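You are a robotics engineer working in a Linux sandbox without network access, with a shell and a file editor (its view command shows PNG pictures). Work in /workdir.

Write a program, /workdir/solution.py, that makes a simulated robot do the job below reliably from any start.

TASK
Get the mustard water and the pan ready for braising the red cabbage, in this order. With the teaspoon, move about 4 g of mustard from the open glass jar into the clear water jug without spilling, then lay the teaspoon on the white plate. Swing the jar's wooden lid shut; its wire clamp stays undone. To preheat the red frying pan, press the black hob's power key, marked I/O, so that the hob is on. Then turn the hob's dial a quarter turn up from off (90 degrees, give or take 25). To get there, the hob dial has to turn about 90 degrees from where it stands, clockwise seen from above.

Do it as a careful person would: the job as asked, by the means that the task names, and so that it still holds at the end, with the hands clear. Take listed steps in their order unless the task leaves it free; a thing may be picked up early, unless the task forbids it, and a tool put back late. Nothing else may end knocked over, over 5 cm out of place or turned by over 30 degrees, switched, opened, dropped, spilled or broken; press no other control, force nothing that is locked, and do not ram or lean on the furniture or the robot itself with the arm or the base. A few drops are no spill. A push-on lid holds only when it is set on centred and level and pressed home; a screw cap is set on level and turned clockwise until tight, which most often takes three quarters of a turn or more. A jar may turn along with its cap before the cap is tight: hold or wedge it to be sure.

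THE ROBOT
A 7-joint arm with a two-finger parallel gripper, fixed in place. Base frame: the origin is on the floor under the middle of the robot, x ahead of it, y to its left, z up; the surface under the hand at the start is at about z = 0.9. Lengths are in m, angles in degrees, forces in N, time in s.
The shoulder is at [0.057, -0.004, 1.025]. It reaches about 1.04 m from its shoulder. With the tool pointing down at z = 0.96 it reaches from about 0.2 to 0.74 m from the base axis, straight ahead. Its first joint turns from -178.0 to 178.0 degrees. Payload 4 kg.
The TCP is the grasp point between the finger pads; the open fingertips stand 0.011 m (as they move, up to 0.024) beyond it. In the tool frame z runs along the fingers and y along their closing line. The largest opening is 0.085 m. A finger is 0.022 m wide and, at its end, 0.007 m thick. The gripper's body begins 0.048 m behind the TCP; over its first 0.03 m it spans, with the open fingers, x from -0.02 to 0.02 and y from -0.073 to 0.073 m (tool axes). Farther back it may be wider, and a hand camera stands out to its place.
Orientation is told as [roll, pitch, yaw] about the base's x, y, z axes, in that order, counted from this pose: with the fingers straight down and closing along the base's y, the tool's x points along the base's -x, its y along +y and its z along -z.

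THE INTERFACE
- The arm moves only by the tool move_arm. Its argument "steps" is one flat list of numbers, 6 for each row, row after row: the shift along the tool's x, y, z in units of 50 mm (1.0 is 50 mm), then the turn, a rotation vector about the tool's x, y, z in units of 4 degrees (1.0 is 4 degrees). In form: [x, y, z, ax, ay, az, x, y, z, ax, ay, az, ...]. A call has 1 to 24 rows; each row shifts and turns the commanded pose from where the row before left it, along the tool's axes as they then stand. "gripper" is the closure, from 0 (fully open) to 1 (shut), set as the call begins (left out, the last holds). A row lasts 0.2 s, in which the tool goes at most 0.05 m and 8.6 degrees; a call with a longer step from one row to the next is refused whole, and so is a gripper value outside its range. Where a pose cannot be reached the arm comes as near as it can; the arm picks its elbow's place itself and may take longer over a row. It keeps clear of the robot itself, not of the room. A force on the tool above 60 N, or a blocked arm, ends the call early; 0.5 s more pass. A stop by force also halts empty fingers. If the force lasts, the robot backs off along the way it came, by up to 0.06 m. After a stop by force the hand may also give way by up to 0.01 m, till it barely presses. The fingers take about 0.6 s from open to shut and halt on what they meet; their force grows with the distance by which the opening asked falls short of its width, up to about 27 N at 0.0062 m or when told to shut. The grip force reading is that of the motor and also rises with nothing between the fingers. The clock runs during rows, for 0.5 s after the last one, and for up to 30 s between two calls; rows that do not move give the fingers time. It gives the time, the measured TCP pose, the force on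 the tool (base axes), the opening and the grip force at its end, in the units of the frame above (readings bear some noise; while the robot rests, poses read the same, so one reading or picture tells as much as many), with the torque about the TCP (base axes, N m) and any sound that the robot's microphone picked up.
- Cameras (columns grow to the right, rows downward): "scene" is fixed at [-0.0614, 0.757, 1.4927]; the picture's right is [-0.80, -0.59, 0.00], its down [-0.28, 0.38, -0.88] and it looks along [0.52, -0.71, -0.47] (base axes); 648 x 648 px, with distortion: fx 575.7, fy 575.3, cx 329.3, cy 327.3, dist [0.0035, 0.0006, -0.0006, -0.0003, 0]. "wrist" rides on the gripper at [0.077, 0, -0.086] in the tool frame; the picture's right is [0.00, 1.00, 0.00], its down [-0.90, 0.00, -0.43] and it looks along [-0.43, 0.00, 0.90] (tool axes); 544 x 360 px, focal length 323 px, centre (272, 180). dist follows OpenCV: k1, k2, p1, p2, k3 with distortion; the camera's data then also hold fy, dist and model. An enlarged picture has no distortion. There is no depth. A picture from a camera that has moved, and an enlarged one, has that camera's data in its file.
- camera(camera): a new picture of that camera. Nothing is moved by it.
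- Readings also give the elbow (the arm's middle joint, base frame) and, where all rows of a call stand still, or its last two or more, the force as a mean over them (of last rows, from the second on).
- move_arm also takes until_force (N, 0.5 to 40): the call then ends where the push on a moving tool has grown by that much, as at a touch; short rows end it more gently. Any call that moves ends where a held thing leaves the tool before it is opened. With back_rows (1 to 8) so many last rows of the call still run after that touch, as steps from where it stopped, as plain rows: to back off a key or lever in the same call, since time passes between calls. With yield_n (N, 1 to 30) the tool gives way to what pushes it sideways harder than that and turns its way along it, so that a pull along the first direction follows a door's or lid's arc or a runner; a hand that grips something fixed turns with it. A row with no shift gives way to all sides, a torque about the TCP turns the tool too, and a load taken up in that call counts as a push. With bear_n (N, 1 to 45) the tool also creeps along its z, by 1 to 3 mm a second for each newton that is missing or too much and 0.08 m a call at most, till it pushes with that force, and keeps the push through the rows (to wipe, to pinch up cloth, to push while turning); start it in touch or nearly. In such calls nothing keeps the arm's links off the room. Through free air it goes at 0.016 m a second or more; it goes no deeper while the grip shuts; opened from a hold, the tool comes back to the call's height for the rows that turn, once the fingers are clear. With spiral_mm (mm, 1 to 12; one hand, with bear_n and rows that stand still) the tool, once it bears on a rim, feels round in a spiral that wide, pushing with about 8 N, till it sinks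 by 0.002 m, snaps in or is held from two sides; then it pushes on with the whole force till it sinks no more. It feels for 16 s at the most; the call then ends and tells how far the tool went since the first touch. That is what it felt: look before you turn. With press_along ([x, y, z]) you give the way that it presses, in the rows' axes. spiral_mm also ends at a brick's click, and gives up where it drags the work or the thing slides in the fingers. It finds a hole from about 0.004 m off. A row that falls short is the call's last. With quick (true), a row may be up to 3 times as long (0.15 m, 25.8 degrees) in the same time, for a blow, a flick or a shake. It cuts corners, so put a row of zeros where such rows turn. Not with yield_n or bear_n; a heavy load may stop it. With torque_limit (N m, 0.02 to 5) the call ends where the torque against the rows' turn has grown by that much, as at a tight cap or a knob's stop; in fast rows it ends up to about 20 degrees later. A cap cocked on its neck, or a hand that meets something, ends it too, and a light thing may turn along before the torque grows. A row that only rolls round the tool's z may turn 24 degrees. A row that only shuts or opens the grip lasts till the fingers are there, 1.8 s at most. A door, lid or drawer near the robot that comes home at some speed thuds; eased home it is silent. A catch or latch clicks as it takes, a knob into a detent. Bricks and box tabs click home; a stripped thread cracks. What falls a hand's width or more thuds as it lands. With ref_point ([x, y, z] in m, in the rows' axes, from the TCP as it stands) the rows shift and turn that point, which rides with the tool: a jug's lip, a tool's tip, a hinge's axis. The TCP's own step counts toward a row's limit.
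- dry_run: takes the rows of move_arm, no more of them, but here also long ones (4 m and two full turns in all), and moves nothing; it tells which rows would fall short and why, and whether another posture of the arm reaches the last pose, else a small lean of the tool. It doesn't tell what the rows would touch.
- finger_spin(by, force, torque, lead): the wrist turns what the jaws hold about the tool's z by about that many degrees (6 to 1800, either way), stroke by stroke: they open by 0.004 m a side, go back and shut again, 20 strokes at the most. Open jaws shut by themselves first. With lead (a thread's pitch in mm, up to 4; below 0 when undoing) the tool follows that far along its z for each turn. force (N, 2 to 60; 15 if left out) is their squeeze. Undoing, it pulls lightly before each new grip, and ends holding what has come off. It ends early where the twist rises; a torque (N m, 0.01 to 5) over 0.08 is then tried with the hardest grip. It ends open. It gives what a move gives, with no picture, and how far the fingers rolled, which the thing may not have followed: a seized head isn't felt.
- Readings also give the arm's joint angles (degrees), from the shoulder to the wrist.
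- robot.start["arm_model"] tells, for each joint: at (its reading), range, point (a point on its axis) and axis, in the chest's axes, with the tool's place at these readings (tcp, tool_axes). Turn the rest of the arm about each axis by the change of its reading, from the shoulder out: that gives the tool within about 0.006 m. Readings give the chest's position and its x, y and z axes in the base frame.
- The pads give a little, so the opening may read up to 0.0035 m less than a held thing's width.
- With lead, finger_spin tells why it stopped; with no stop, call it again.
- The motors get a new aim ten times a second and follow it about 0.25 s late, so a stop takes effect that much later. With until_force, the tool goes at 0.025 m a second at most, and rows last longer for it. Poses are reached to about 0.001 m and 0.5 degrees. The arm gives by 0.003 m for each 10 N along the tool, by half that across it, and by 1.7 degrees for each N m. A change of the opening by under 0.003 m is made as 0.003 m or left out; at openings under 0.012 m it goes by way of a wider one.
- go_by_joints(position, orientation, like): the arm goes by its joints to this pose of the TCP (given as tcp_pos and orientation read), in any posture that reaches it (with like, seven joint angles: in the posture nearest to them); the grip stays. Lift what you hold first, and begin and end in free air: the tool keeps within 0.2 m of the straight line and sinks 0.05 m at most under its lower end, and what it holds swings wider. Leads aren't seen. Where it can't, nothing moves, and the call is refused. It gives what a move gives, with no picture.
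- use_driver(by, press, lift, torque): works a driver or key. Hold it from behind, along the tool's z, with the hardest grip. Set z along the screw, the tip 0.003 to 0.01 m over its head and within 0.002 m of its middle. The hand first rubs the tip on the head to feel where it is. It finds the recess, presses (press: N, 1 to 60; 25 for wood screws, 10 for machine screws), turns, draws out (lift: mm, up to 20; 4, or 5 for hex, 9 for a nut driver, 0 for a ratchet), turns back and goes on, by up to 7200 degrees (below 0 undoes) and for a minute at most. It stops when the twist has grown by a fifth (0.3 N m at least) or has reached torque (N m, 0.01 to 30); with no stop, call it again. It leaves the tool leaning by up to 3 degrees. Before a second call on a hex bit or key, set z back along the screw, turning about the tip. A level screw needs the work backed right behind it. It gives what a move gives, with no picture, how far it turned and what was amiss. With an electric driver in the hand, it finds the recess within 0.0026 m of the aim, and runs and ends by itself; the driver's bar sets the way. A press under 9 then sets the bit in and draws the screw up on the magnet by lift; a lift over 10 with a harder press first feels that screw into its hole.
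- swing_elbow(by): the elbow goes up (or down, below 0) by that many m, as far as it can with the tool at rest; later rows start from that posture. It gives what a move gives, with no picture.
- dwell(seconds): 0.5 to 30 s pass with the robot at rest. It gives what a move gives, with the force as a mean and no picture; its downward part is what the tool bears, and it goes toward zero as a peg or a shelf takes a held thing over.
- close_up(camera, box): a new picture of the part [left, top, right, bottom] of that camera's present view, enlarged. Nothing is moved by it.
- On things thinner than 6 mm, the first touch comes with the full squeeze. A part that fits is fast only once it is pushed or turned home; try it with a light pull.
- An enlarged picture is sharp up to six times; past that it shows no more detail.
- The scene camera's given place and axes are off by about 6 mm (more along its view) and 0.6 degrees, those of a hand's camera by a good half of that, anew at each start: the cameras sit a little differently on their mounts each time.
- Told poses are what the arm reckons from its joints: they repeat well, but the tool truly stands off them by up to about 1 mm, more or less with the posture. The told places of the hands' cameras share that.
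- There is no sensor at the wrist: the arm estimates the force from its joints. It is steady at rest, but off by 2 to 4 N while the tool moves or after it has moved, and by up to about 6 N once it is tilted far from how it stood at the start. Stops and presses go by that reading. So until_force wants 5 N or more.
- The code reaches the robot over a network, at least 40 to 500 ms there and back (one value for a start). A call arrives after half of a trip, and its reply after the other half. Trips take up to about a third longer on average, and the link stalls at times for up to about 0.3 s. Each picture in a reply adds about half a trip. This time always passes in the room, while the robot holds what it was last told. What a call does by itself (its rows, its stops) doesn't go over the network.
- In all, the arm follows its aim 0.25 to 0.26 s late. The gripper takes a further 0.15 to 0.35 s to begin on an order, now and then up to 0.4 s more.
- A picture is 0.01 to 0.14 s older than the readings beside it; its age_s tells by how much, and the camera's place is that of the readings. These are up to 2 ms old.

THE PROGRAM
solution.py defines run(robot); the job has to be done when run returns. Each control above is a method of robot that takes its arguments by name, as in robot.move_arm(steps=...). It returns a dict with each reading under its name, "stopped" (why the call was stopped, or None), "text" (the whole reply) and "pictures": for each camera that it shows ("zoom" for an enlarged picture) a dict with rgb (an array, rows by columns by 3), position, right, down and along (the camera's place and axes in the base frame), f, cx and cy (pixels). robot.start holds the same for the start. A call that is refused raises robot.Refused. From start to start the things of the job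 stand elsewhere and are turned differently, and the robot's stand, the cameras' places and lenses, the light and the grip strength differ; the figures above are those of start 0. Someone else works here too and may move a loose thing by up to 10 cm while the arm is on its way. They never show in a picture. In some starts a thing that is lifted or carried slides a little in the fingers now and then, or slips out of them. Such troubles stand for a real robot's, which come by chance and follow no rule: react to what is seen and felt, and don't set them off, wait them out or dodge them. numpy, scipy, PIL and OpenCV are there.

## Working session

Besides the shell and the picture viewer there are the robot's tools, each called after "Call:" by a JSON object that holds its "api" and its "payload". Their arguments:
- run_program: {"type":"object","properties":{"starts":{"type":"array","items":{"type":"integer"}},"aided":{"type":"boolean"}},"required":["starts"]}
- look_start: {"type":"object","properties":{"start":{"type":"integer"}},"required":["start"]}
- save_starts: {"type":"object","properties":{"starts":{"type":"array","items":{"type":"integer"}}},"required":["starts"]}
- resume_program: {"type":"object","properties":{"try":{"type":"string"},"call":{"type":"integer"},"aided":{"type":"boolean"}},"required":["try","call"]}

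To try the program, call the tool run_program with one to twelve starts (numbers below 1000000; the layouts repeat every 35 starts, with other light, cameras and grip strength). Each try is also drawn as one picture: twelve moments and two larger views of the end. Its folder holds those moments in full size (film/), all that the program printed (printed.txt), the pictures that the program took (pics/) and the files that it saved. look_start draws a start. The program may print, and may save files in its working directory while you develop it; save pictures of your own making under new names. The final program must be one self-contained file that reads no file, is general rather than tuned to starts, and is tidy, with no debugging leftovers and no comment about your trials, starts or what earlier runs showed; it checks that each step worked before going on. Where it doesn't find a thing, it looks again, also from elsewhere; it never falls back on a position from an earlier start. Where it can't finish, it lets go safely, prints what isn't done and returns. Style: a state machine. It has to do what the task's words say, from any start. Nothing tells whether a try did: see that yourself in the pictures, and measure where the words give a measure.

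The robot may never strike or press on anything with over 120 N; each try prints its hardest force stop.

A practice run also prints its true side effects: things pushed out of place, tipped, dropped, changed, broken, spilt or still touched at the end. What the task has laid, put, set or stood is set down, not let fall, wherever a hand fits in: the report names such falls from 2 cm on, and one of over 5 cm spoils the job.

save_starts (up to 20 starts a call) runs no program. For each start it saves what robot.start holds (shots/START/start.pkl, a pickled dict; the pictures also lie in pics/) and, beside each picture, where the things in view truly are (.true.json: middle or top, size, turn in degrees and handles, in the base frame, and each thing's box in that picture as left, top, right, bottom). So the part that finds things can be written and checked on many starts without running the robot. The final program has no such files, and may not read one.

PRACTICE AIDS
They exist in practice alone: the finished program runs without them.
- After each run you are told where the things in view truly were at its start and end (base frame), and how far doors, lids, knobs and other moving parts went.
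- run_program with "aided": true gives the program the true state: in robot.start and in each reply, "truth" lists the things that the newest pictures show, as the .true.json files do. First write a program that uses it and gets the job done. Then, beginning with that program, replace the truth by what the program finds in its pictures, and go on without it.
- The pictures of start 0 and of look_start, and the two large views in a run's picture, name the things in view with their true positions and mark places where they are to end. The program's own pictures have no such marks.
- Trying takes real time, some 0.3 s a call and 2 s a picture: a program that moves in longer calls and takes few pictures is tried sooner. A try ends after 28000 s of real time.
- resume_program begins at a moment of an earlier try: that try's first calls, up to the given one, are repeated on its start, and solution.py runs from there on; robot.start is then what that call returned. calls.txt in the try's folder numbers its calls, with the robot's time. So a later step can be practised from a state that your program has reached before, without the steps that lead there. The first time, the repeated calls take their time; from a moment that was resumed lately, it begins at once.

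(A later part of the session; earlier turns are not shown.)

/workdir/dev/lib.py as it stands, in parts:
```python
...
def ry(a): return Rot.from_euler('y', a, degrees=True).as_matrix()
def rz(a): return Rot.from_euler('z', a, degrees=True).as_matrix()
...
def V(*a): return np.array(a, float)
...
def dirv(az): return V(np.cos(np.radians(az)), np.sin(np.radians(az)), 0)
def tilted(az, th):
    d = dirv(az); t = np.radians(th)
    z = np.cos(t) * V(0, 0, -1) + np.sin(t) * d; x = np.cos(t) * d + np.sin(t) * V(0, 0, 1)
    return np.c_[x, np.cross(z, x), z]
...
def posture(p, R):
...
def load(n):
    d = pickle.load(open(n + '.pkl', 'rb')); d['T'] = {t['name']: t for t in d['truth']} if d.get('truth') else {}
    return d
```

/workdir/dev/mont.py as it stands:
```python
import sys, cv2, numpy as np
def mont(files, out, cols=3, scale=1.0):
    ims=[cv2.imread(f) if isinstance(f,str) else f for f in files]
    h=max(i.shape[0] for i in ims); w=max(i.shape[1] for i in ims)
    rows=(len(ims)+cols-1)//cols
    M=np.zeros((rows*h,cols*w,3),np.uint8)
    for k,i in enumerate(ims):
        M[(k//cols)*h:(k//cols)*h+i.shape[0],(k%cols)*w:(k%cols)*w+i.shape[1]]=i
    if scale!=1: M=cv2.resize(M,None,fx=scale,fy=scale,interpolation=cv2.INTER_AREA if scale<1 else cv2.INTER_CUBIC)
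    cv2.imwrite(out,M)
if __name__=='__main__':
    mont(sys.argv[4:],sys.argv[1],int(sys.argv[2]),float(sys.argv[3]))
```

View /workdir/view/a.png

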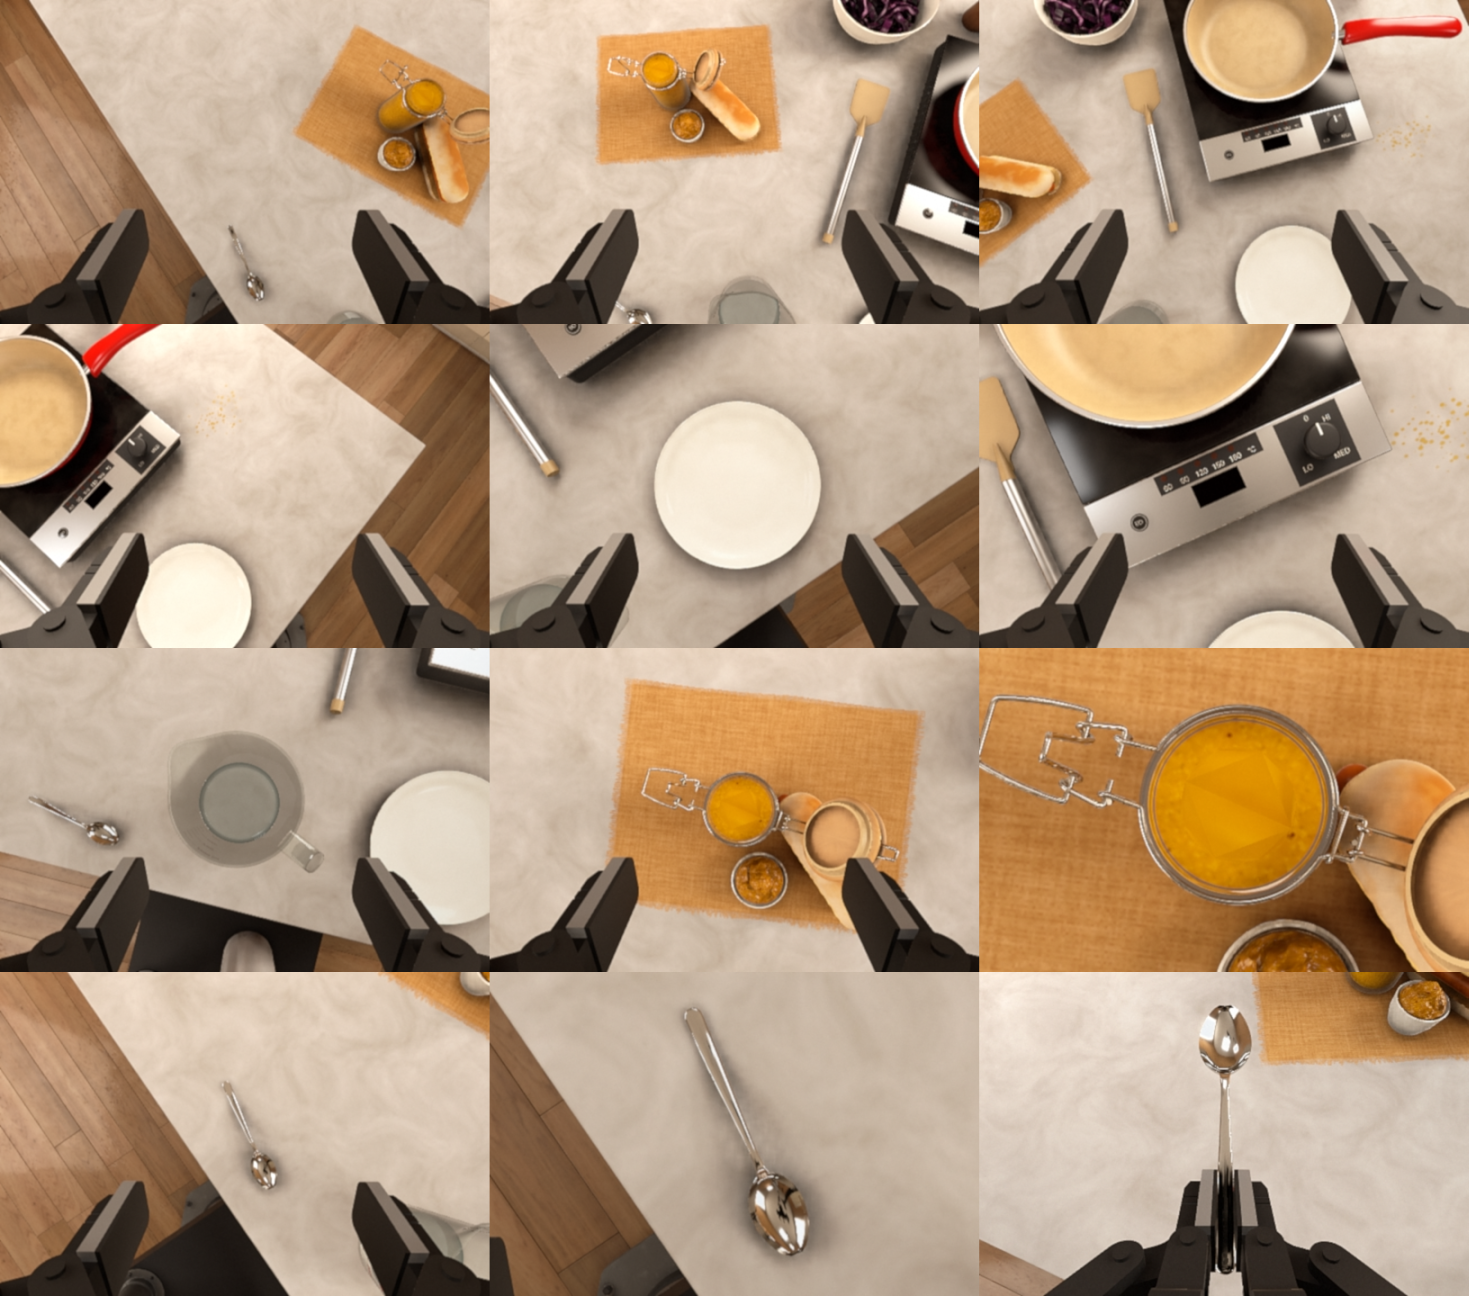

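```bash
cd /workdir; ls runs/004_start1 runs/005_start1 runs/006_start1; cat runs/004_start1/printed.txt | cut -c1-220 | head -40; python3 dev/mont.py view/a.png 3 0.9 runs/004_start1/{w0,w1,w2,w3,w4,w5,w6,w7}.png runs/006_start1/w2.png  runs/005_start1/w1.png
```

```text
runs/004_start1:
calls.txt
film
film.png
pics
printed.txt
s0.pkl
s0.png
s1.pkl
s1.png
s2.pkl
s2.png
s3.pkl
s3.png
s4.pkl
s4.png
s5.pkl
s5.png
s6.pkl
s6.png
s7.pkl
s7.png
solution.py
w0.pkl
w0.png
w1.pkl
w1.png
w2.pkl
w2.png
w3.pkl
w3.png
w4.pkl
w4.png
w5.pkl
w5.png
w6.pkl
w6.png
w7.pkl
w7.png

runs/005_start1:
calls.txt
film
film.png
printed.txt
solution.py

runs/006_start1:
calls.txt
film
film.png
pics
printed.txt
s1.pkl
s1.png
s2.pkl
s2.png
s3.pkl
s3.png
solution.py
w2.pkl
w2.png
w3.pkl
w3.png
dict_keys(['stopped', 'text', 't', 'tcp_pos', 'orientation', 'force', 'ft_torque', 'width', 'grasp_force', 'joint angles', 'elbow', 'chest position', 'chest axes', 'taken', 'truth', 'pictures', 'arm_model'])
bowl [ 0.0575 -0.0003  0.0801]
go [0.5564 0.3264 1.109 ] [   0.   45. -160.] err 1.6 mm 0.2 deg F [0.5, -3.1, 0.0] w 0.0084 q [51.5, 12.3, 13.4, 98.1, 22.6, 28.7, -35.3] t 27.2
go [0.5815 0.3355 1.1119] [   0.   10. -160.] err 0.9 mm 0.1 deg F [-0.7, -1.8, 0.9] w 0.0084 q [36.4, 38.1, 7.2, 40.5, -2.7, 91.8, -11.4] t 28.9
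0 {'name': 'teaspoon', 'centre': [0.609, 0.347, 1.068], 'size': [0.14, 0.029, 0.014], 'yaw': 20.0, 'tilt': 35, 'foot_top_z': [1.022, 1.114], 'handles': [[0.594, 0.341, 1.079]]}
go [0.5815 0.3355 1.0619] [   0.   10. -160.] err 0.9 mm 0.1 deg F [0.7, -0.7, 2.3] w 0.0084 q [36.8, 37.0, 6.9, 51.9, -2.3, 81.5, -11.5] t 31.5
1 {'name': 'teaspoon', 'centre': [0.61, 0.346, 1.019], 'size': [0.14, 0.029, 0.014], 'yaw': 20.0, 'tilt': 35, 'foot_top_z': [0.973, 1.065], 'handles': [[0.595, 0.34, 1.03]]}
go [0.5604 0.3278 1.0477] [   0.   35. -160.] err 0.5 mm 0.3 deg F [1.7, -1.3, -0.4] w 0.0084 q [47.4, 18.8, 12.1, 94.4, 10.6, 33.6, -24.0] t 35.2
2 {'name': 'teaspoon', 'centre': [0.603, 0.343, 1.021], 'size': [0.14, 0.029, 0.014], 'yaw': 20.0, 'tilt': 9, 'foot_top_z': [1.003, 1.039], 'handles': [[0.585, 0.336, 1.024]]}
go [0.5564 0.3264 1.069 ] [   0.   45. -160.] err 0.7 mm 0.3 deg F [1.5, -3.1, -0.4] w 0.0084 q [56.8, 14.7, 20.4, 103.3, 22.8, 21.5, -36.8] t 37.8
3 {'name': 'teaspoon', 'centre': [0.603, 0.343, 1.05], 'size': [0.14, 0.029, 0.014], 'yaw': 20.0, 'tilt': 1, 'foot_top_z': [1.042, 1.057], 'handles': [[0.585, 0.337, 1.049]]}
go [0.5564 0.3264 1.109 ] [   0.   45. -160.] err 0.9 mm 0.4 deg F [1.7, -3.1, -1.0] w 0.0084 q [55.8, 12.3, 18.6, 98.2, 20.6, 28.8, -33.7] t 40.1
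go [0.2833 0.2065 1.111 ] [  0.  45. 130.] err 0.5 mm 0.6 deg F [2.2, -2.0, -0.1] w 0.0084 q [95.6, 12.3, 22.9, 98.1, 31.9, 96.7, -126.1] t 48.1
4 {'name': 'teaspoon', 'centre': [0.315, 0.169, 1.092], 'size': [0.14, 0.029, 0.014], 'yaw': -51.0, 'tilt': 1, 'foot_top_z': [1.085, 1.1], 'handles': [[0.302, 0.184, 1.092]]}
go [0.2969 0.1904 1.0975] [  0.  15. 130.] err 0.3 mm 0.0 deg F [1.1, -0.1, 0.0] w 0.0084 q [82.9, -0.6, 29.5, 99.4, 14.9, 84.8, -105.2] t 50.9
5 {'name': 'teaspoon', 'centre': [0.318, 0.165, 1.057], 'size': [0.14, 0.029, 0.014], 'yaw': -50.0, 'tilt': 29, 'foot_top_z': [1.017, 1.098], 'handles': [[0.308, 0.178, 1.067]]}
go [0.3235 0.1586 1.1273] [ -0. -15. 130.] err 0.5 mm 0.3 deg F [-0.7, 2.1, 0.6] w 0.0084 q [65.0, 1.6, 50.3, 92.5, -14.7, 93.1, -64.3] t 55.8
6 {'name': 'teaspoon', 'centre': [0.33, 0.151, 1.075], 'size': [0.14, 0.029, 0.014], 'yaw': -51.0, 'tilt': 59, 'foot_top_z': [1.012, 1.139], 'handles': [[0.323, 0.159, 1.092]]}
go [0.3452 0.1328 1.1336] [  0. -35. 130.] err 0.9 mm 0.4 deg F [-0.7, 1.6, 0.3] w 0.0084 q [43.6, 16.9, 60.2, 88.3, -34.7, 112.4, -35.5] t 60.6
7 {'name': 'teaspoon', 'centre': [0.34, 0.14, 1.082], 'size': [0.14, 0.029, 0.014], 'yaw': -50.0, 'tilt': 80, 'foot_top_z': [1.012, 1.152], 'handles': [[0.337, 0.143, 1.101]]}[ WARN:0@0.047] global loadsave.cpp:275 findDecoder imread_('runs/005_start1/w1.png'): can't open/read file: check file path/integrity
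Traceback (most recent call last):
  File "/workdir/dev/mont.py", line 12, in <module>
    mont(sys.argv[4:],sys.argv[1],int(sys.argv[2]),float(sys.argv[3]))
    ~~~~^^^^^^^^^^^^^^^^^^^^^^^^^^^^^^^^^^^^^^^^^^^^^^^^^^^^^^^^^^^^^^
  File "/workdir/dev/mont.py", line 4, in mont
    h=max(i.shape[0] for i in ims); w=max(i.shape[1] for i in ims)
  File "/workdir/dev/mont.py", line 4, in <genexpr>
    h=max(i.shape[0] for i in ims); w=max(i.shape[1] for i in ims)
          ^^^^^^^
AttributeError: 'NoneType' object has no attribute 'shape'
```

View /workdir/view/a.png

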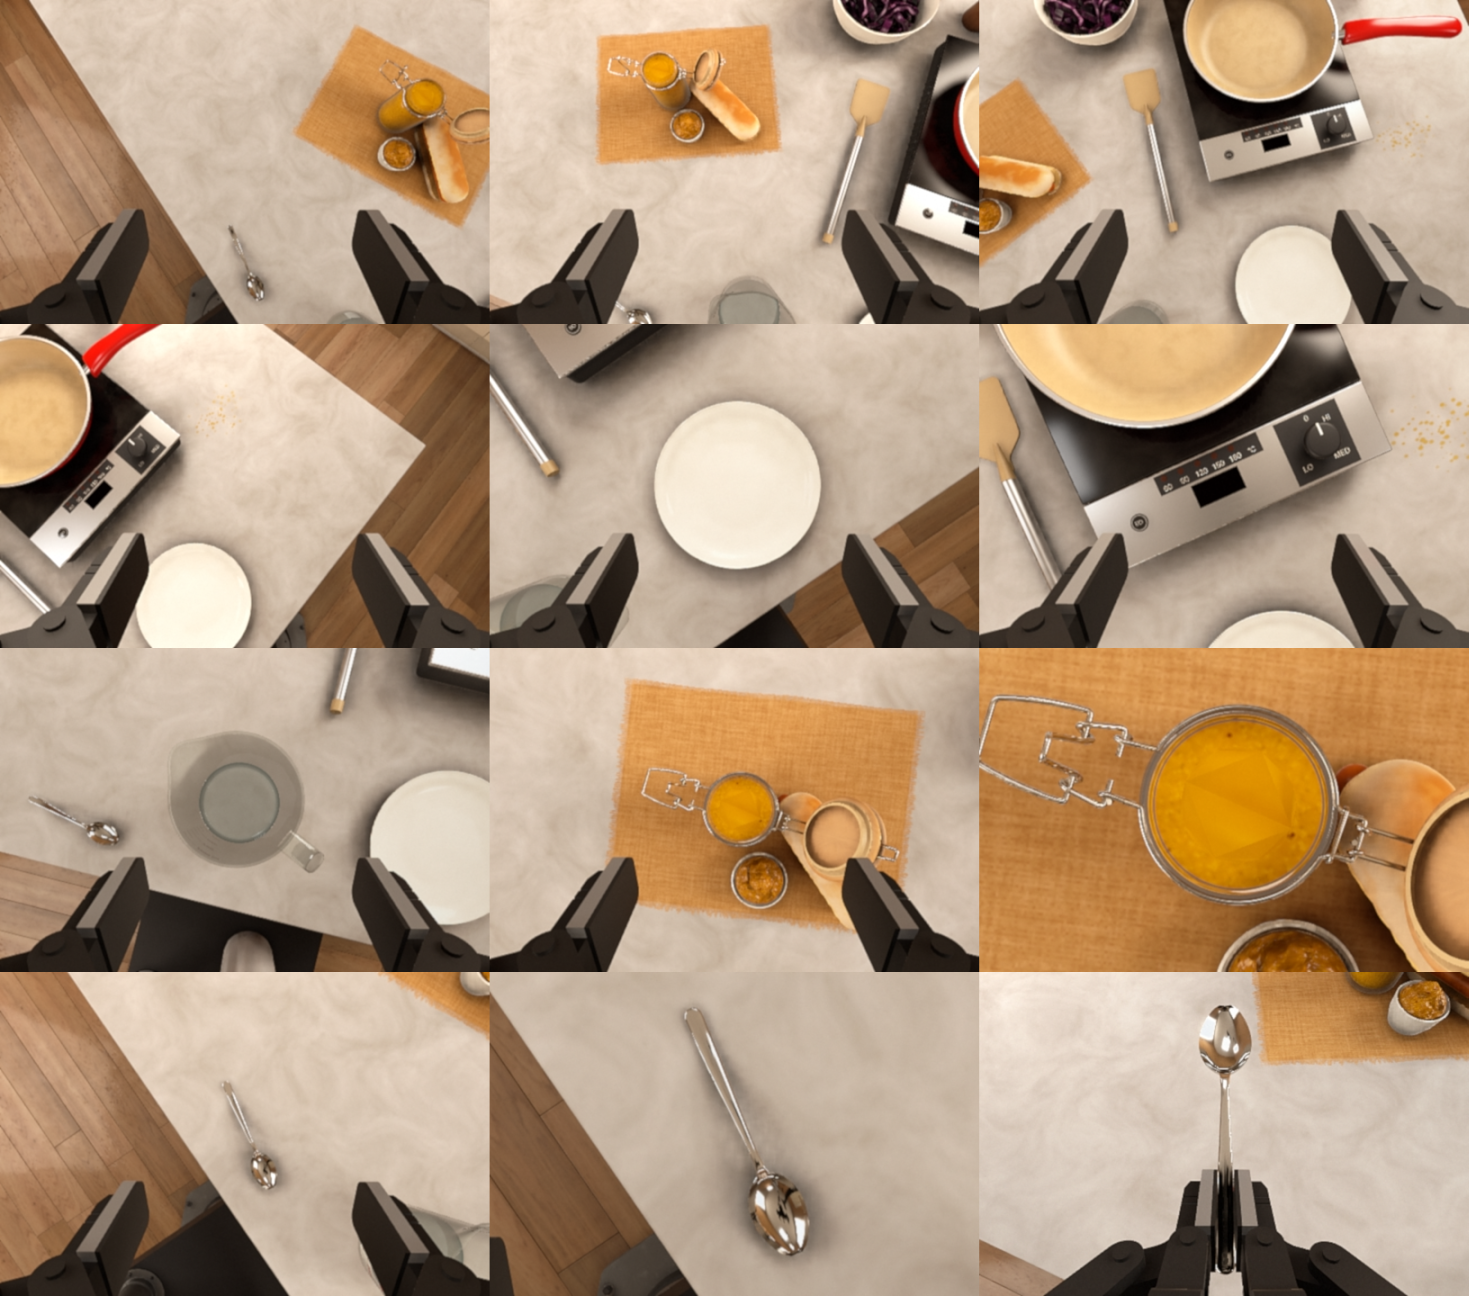

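```bash
cd /workdir; python3 dev/mont.py view/a.png 3 0.8 runs/004_start1/{w0,w1,w2,w3,w4,w5,w6,w7}.png runs/006_start1/w2.png; python3 dev/mont.py view/b.png 4 0.5 runs/004_start1/s{0,1,2,3,4,5,6,7}.png
```

```text
(no output)
```

View /workdir/view/a.png

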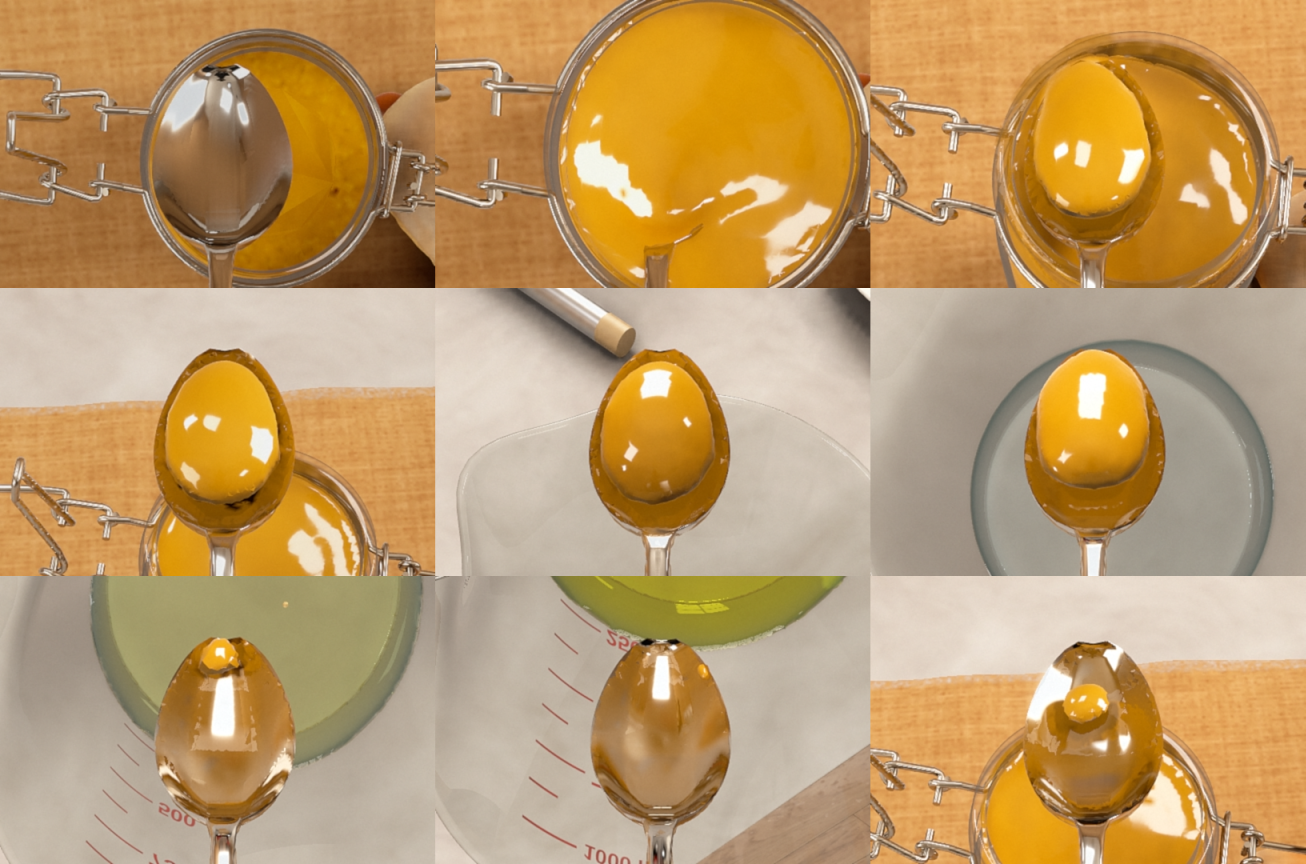

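```bash
cd /workdir; python3 - <<'E'
import pickle,json,numpy as np
for s in (0,5,12):
    d=pickle.load(open(f'shots/{s}/start.pkl','rb'))
    print(d['arm_model'] if s==0 else '', d['tcp_pos'], d['orientation'], d['joint angles'], d['chest position'], d['width'])
for s in range(20):
    d=pickle.load(open(f'shots/{s}/start.pkl','rb'))
    w=d['pictures']['wrist']; c=d['pictures']['scene']
    print(s, np.round(c['position'],2), round(c['f']), w['f'], w['cx'], w['cy'], d['tcp_pos'], d['width'], list(w.keys()) if s==0 else '')
E
python3 dev/mont.py view/a.png 5 0.45 shots/{0,1,2,3,4,5,6,7,8,9,10,11,12,13,14,15,16,17,18,19}/pics/000_scene.png
```

```text
{'at': [-33.63, 14.54, 8.27, 61.5, -2.13, 104.07, -138.89], 'range': [[-175.0, 175.0], [-126.0, 126.0], [-175.0, 175.0], [2.0, 145.0], [-175.0, 175.0], [-117.0, 117.0], [-175.0, 175.0]], 'point': [[0.06, 0.0, -0.1284], [0.057, -0.0045, 0.0], [0.0975, -0.039, 0.2036], [0.1457, -0.0635, 0.407], [0.3022, -0.1917, 0.4576], [0.3797, -0.2592, 0.4834], [0.3799, -0.2591, 0.3159]], 'axis': [[0.0, 0.0, 1.0], [0.5539, 0.8326, 0.0], [-0.2091, 0.1391, -0.968], [0.6641, 0.7468, -0.0361], [-0.7306, 0.6379, -0.2435], [0.6577, 0.7533, -0.0001], [-0.0002, 0.0003, 1.0]], 'slides': [False, False, False, False, False, False, False], 'tcp': [0.3799, -0.2591, 0.1739], 'tool_axes': [[-1.0, 0.0002, -0.0002], [0.0002, 1.0, -0.0003], [0.0002, -0.0003, -1.0]]} [0.3796, -0.2593, 1.1988] [0.0, 0.0, 0.0] [-33.6, 14.5, 8.3, 61.5, -2.1, 104.1, -138.9] [-0.0001, -0.0, 1.0247] 0.0853
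 [0.3528, 0.1284, 1.259] [0.0, 0.1, -0.1] [8.0, 5.0, -18.0, 62.0, 1.7, 113.4, 154.6] [-0.0, 0.0001, 1.0249] 0.0853
 [0.3602, -0.1088, 1.2389] [0.0, 0.0, 0.0] [3.2, 2.6, 25.4, 68.5, -1.2, 109.2, -158.2] [0.0, 0.0, 1.0249] 0.0851
0 [-0.06  0.76  1.49] 576 323.4 272.0 180.0 [0.3796, -0.2593, 1.1988] 0.0853 ['position', 'right', 'down', 'along', 'f', 'cx', 'cy', 'age_s', 'rgb']
1 [1.37 0.8  1.45] 749 323.4 272.0 180.0 [0.3391, 0.1628, 1.2659] 0.0853 
2 [1.23 0.34 1.49] 505 323.4 272.0 180.0 [0.3726, 0.0551, 1.233] 0.0852 
3 [0.01 0.84 1.32] 534 323.4 272.0 180.0 [0.3695, -0.0687, 1.1987] 0.0851 
4 [0.3  1.09 1.45] 594 323.4 272.0 180.0 [0.3671, -0.0784, 1.1984] 0.0852 
5 [ 1.11 -0.58  1.38] 545 323.4 272.0 180.0 [0.3528, 0.1284, 1.259] 0.0853 
6 [-0.42  1.11  1.46] 853 323.4 272.0 180.0 [0.3598, -0.1093, 1.1984] 0.0853 
7 [1.2  0.37 1.39] 513 323.4 272.0 180.0 [0.3743, -0.0413, 1.1985] 0.0852 
8 [1.03 0.74 1.31] 525 323.4 272.0 180.0 [0.3747, 0.0391, 1.1987] 0.0853 
9 [1.07 0.64 1.39] 564 323.4 272.0 180.0 [0.3361, 0.2565, 1.1986] 0.0851 
10 [-0.31  0.61  1.37] 769 323.4 272.0 180.0 [0.364, 0.094, 1.1988] 0.0852 
11 [ 0.98 -0.67  1.46] 567 323.4 272.0 180.0 [0.2941, 0.2343, 1.2645] 0.0851 
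12 [0.22 0.69 1.35] 626 323.4 272.0 180.0 [0.3602, -0.1088, 1.2389] 0.0851 
13 [-0.3   0.58  1.44] 651 323.4 272.0 180.0 [0.1979, 0.32, 1.2248] 0.0852 
14 [-0.2   0.72  1.33] 627 323.4 272.0 180.0 [0.3331, -0.1736, 1.2214] 0.0852 
15 [0.83 0.87 1.38] 605 323.4 272.0 180.0 [0.3083, -0.2153, 1.2337] 0.0852 
16 [-0.03  0.81  1.44] 529 323.4 272.0 180.0 [0.3512, -0.1346, 1.199] 0.0851 
17 [0.99 0.78 1.46] 577 323.4 272.0 180.0 [0.3653, -0.0911, 1.2229] 0.0853 
18 [0.23 0.92 1.29] 545 323.4 272.0 180.0 [0.2248, 0.3006, 1.1988] 0.0853 
19 [-0.22  0.73  1.38] 674 323.4 272.0 180.0 [0.3763, 0.0011, 1.1984] 0.0851 
```

View /workdir/view/a.png

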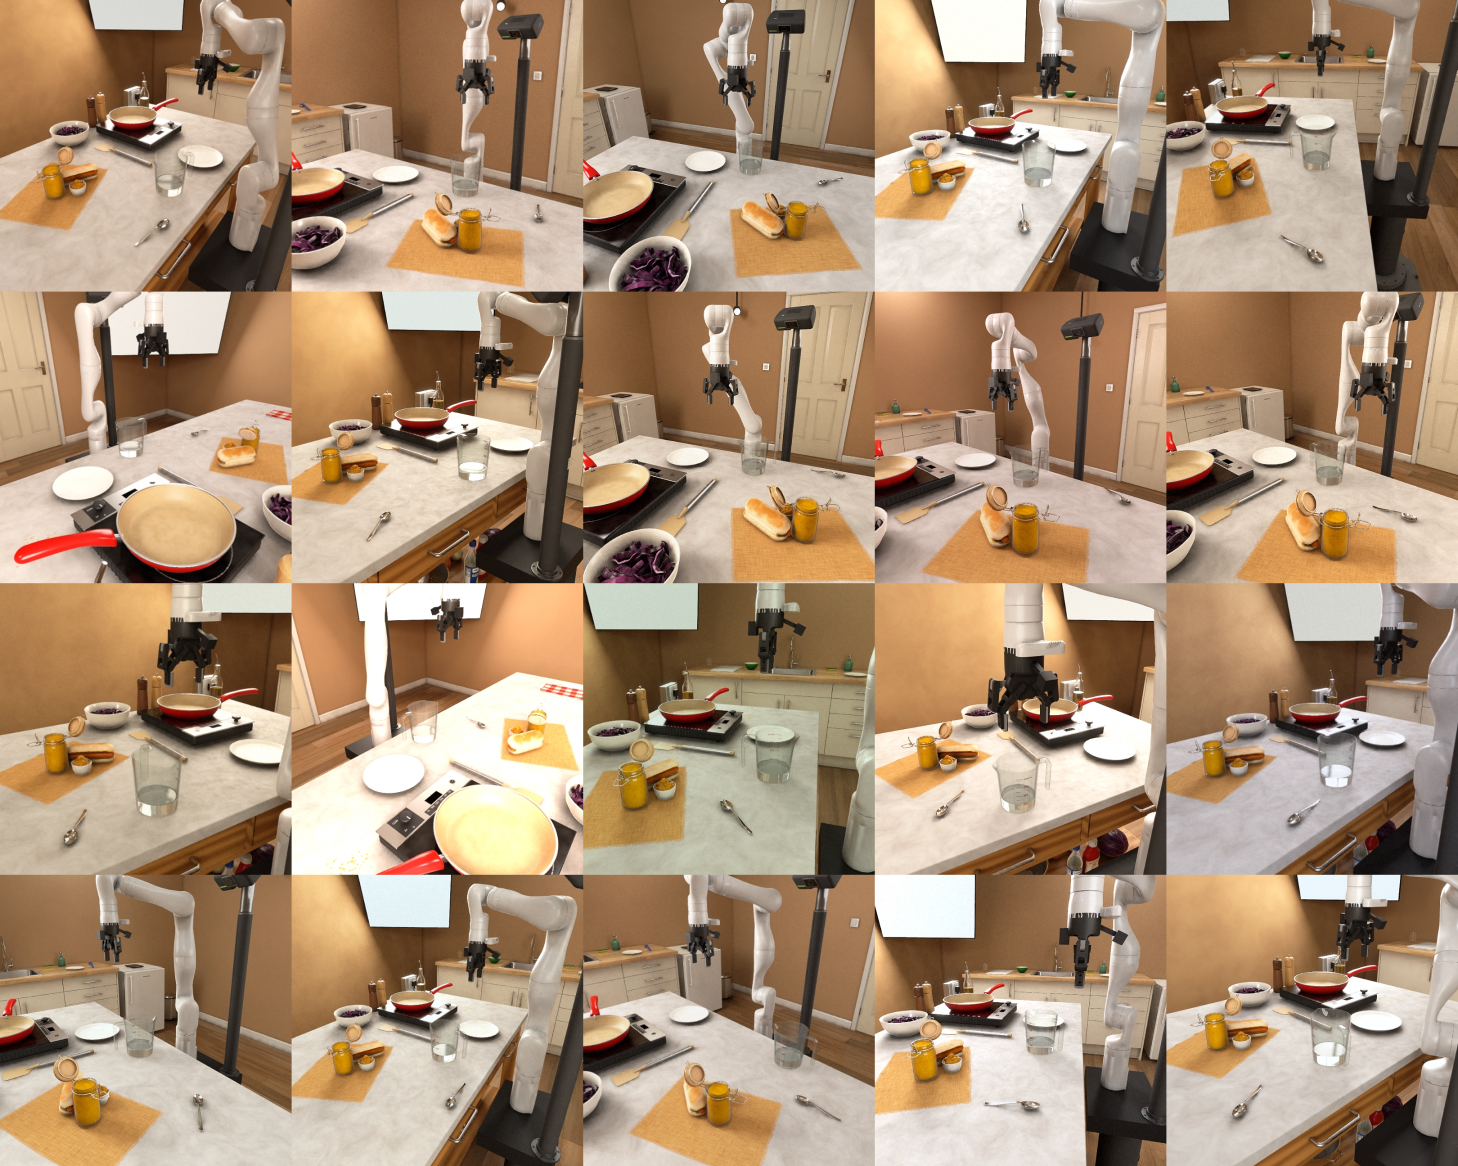

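```bash
cd /workdir; cat > /tmp/f.py <<'E'
exec(open('dev/lib.py').read())
def hold(g,s0=-15):
    R=tilted(0,g); corner=V(s0/1000,0,0.001); p=corner-R@V(-0.011,0,0.024)
    return R.T@(V(0.0475,0,0.0096)-p), R.T
def pose(b,az,pitch,g):
    t,M=hold(g); R=rz(az)@ry(pitch)@M.T
    return b-R@t,R
def ok(b,az,pitch,g):
    q,D=posture(*pose(b,az,pitch,g))
    return D<0.72 and q[3]<138 and abs(q[5])<110, q, D
for g in (50,60):
    print('g',g,hold(g)[0])
    print('grasp: rows r of the spoon centre, cols rel az 0..180 step 15')
    for r in np.arange(0.25,0.8,0.05):
        print('%.2f'%r,' '.join('%4d'%ok(V(0.06+r,0,0.91)+0.0475*dirv(a),a,0,g)[1][5] if ok(V(0.06+r,0,0.91)+0.0475*dirv(a),a,0,g)[0] else '   -' for a in range(0,181,15)))
    for pitch,z in ((0,1.10),(75,1.035)):
      print('jug',pitch)
      for r in np.arange(0.15,0.55,0.05):
        print('%.2f'%r,' '.join('%4d'%ok(V(0.06+r,0,z),a,pitch,g)[1][5] if ok(V(0.06+r,0,z),a,pitch,g)[0] else '   -' for a in range(0,181,15)))
    print('jar',[(r,round(ok(V(0.06+r,0,0.993),0,38,g)[2],3),round(ok(V(0.06+r,0,1.04),0,38,g)[2],3)) for r in (0.6,0.7,0.75,0.8,0.85)])
    print('jar level',[(r,ok(V(0.06+r,0,1.05),0,0,g)[1].round()) for r in (0.55,0.6,0.7,0.75,0.8,0.85)])
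E
python3 /tmp/f.py 2>&1 | grep -v Warn
```

```text
g 50 [0.0358 0.     0.0663]
grasp: rows r of the spoon centre, cols rel az 0..180 step 15
0.25    -    -    -    -    -   68   74   80   85   90   94   96   97
0.30    -    -    -    -   61   68   76   83   89   95   99  102  103
0.35    -    -    -    -   61   69   77   86   93  100  106  109    -
0.40    -    -    -   52   60   70   79   89   98  106    -    -    -
0.45    -    -    -   50   60   71   82   93  104    -    -    -    -
0.50    -    -   40   49   60   72   84   97    -    -    -    -    -
0.55   26   29   37   48   61   74   88  103    -    -    -    -    -
0.60   21   25   35   48   62   76   93    -    -    -    -    -    -
0.65   16   22   34   48   63   80   99    -    -    -    -    -    -
0.70   11   19   33   49   66   85    -    -    -    -    -    -    -
0.75    5   17   33   50   69    -    -    -    -    -    -    -    -
jug 0
0.15    -    -    -    -    -    -    -    -    -    -    -    -    -
0.20    -    -    -  106  105  107  109    -    -    -    -    -    -
0.25    -    -  102   99  100  103  108    -    -    -    -    -    -
0.30    -   93   90   91   95  100  107    -    -    -    -    -    -
0.35   34   68   78   84   91   98  106    -    -    -    -    -    -
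0.40   26   51   68   78   87   97  107    -    -    -    -    -    -
0.45   21   41   60   73   85   96  108    -    -    -    -    -    -
0.50   17   35   54   70   83   96    -    -    -    -    -    -    -
jug 75
0.15  105  105  104  103  102  100   99   97   96   94   92   86   75
0.20  105  104  103  102  100   97   94   91   88   84   79   72   68
0.25  105  105  104  102   99   95   91   87   82   77   71   66   63
0.30  107  107  105  102   99   95   90   84   79   73   66   61   59
0.35    -    -  108  104  100   95   89   83   77   70   63   58   56
0.40    -    -    -  108  103   97   90   83   76   69   62   57   55
0.45    -    -    -    -  106   99   92   84   76   68   61   56   55
0.50    -    -    -    -    -  104   95   86   78   69   62   57   55
jar [(0.6, np.float64(0.587), np.float64(0.615)), (0.7, np.float64(0.673), np.float64(0.697)), (0.75, np.float64(0.717), np.float64(0.739)), (0.8, np.float64(0.761), np.float64(0.783)), (0.85, np.float64(0.807), np.float64(0.827))]
jar level [(0.55, array([  0.,  -2.,   0., 128.,  -0.,   5.,   0.])), (0.6, array([  0.,   4.,   0., 121.,   0.,   5.,   0.])), (0.7, array([  0.,  17.,   0., 105.,   0.,   9.,   0.])), (0.75, array([ 0., 23.,  0., 96.,  0., 12.,  0.])), (0.8, array([ 0., 29.,  0., 86.,  0., 16.,  0.])), (0.85, array([ 0., 35.,  0., 74.,  0., 21.,  0.]))]
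g 60 [0.0277 0.     0.0738]
grasp: rows r of the spoon centre, cols rel az 0..180 step 15
0.25    -    -    -    -   67   73   80   87   93   98  102  105  106
0.30    -    -    -    -   67   74   82   90   97  103  108    -    -
0.35    -    -    -    -   67   75   84   93  102  109    -    -    -
0.40    -    -    -   61   68   76   86   96  107    -    -    -    -
0.45    -    -    -   60   67   77   89  100    -    -    -    -    -
0.50    -    -   54   59   67   79   91  105    -    -    -    -    -
0.55    -    -   51   57   67   80   94    -    -    -    -    -    -
0.60   45   45   48   56   68   82   98    -    -    -    -    -    -
0.65   38   40   45   55   68   84  105    -    -    -    -    -    -
0.70   32   35   42   54   69   88    -    -    -    -    -    -    -
0.75   26   30   39   54   71    -    -    -    -    -    -    -    -
jug 0
0.15    -    -    -    -    -    -    -    -    -    -    -    -    -
0.20    -    -    -  107  107    -    -    -    -    -    -    -    -
0.25    -    -  104  102  103  107    -    -    -    -    -    -    -
0.30    -    -   95   95   99  104    -    -    -    -    -    -    -
0.35    -    -   84   88   95  102    -    -    -    -    -    -    -
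0.40    -    -   73   82   91  100    -    -    -    -    -    -    -
0.45    -   45   65   77   88   99    -    -    -    -    -    -    -
0.50    0   36   58   73   86   99    -    -    -    -    -    -    -
jug 75
0.15  100  100  100   99   98   96   95   93   91   88   86   83   82
0.20   99   99   98   97   95   93   91   88   86   83   80   77   76
0.25   99   98   97   96   94   91   88   85   82   79   76   73   73
0.30   99   99   98   96   93   91   87   84   80   76   73   71   70
0.35  101  101   99   97   94   91   87   83   79   75   72   70   69
0.40  104  104  102  100   96   92   88   84   79   75   72   69   69
0.45  109  108  106  103  100   95   90   85   81   76   73   70   69
0.50    -    -    -  109  104   99   94   88   83   78   75   72   71
jar [(0.6, np.float64(0.533), np.float64(0.562)), (0.7, np.float64(0.616), np.float64(0.641)), (0.75, np.float64(0.66), np.float64(0.683)), (0.8, np.float64(0.704), np.float64(0.726)), (0.85, np.float64(0.749), np.float64(0.77))]
jar level [(0.55, array([   0.,   -2.,    0.,  138.,  180.,   16., -180.])), (0.6, array([   0.,    5.,    0.,  131.,  180.,   16., -180.])), (0.7, array([   0.,   17.,    0.,  115.,  180.,   12., -180.])), (0.75, array([   0.,   22.,    0.,  107.,  180.,    9., -180.])), (0.8, array([   0.,   28.,    0.,   97.,  180.,    5., -180.])), (0.85, array([   0.,   34.,    0.,   87.,  180.,    0., -180.]))]
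```

```bash
cd /workdir; python3 dev/mont.py view/a.png 2 1 shots/{2,5,8,4}/pics/000_scene.png
```

```text
(no output)
```

View /workdir/view/a.png

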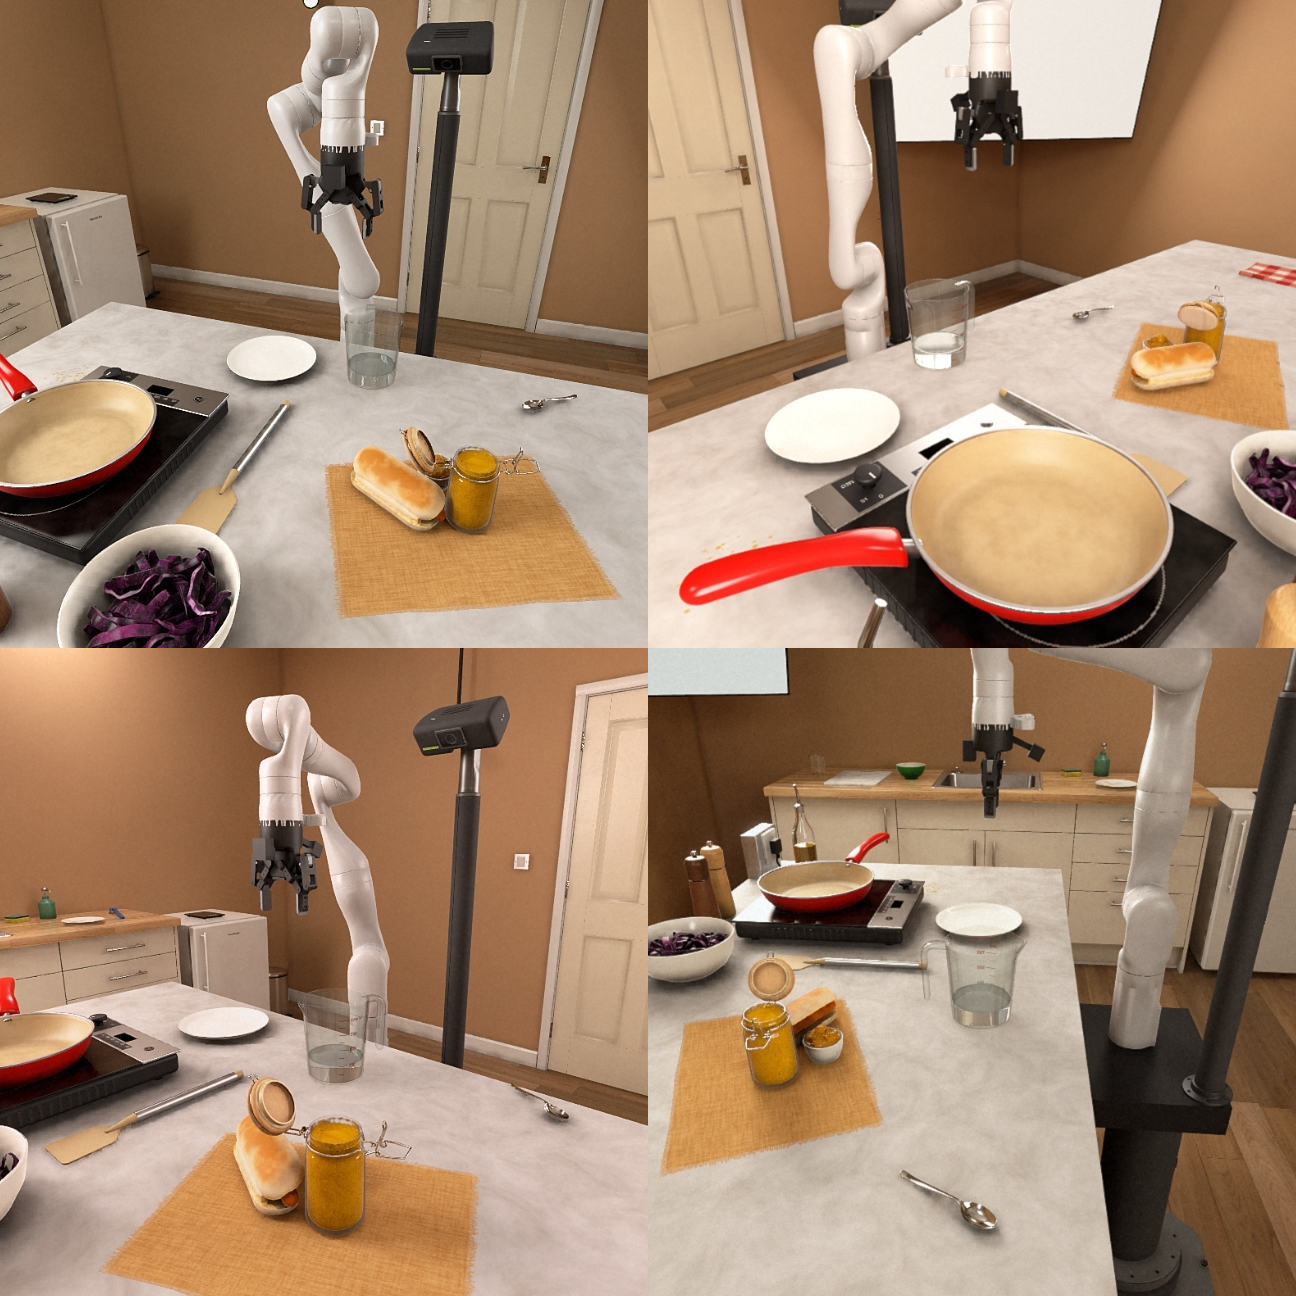

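```bash
cd /workdir; python3 - <<'E'
import pickle,numpy as np
def ray(s,u,v):
    c=pickle.load(open(f'shots/{s}/start.pkl','rb'))['pictures']['scene']
    d=np.array(c['along'])+np.array(c['right'])*(u-c['cx'])/c['f']+np.array(c['down'])*(v-c['cy'])/c['f']
    return np.array(c['position']),d/np.linalg.norm(d)
def tri(obs,flat=False):
    A=[];b=[]
    for o in obs:
        p,d=ray(*o)
        if flat: p=p[:2]; d=d[:2]/np.linalg.norm(d[:2])
        P=np.eye(len(p))-np.outer(d,d); A.append(P); b.append(P@p)
    return np.linalg.lstsq(np.vstack(A),np.concatenate(b),rcond=None)[0].round(3)
print(tri([(2,433,280),(5,890-648,200),(8,460,900-648),(4,1250-648,900-648)],True))
print('collar',tri([(2,449,112),(5,881-648,78),(8,468,795-648),(4,1290-648,697-648)]))
print('head',tri([(2,450,50),(8,462,725-648)]), tri([(2,408,70),(8,415,748-648)]),tri([(2,491,72),(8,492,746-648)]))
E
```

```text
[-0.051  0.171]
collar [-0.049  0.17   1.41 ]
head [-0.05   0.158  1.547] [0.    0.077 1.506] [-0.006  0.251  1.497]
```

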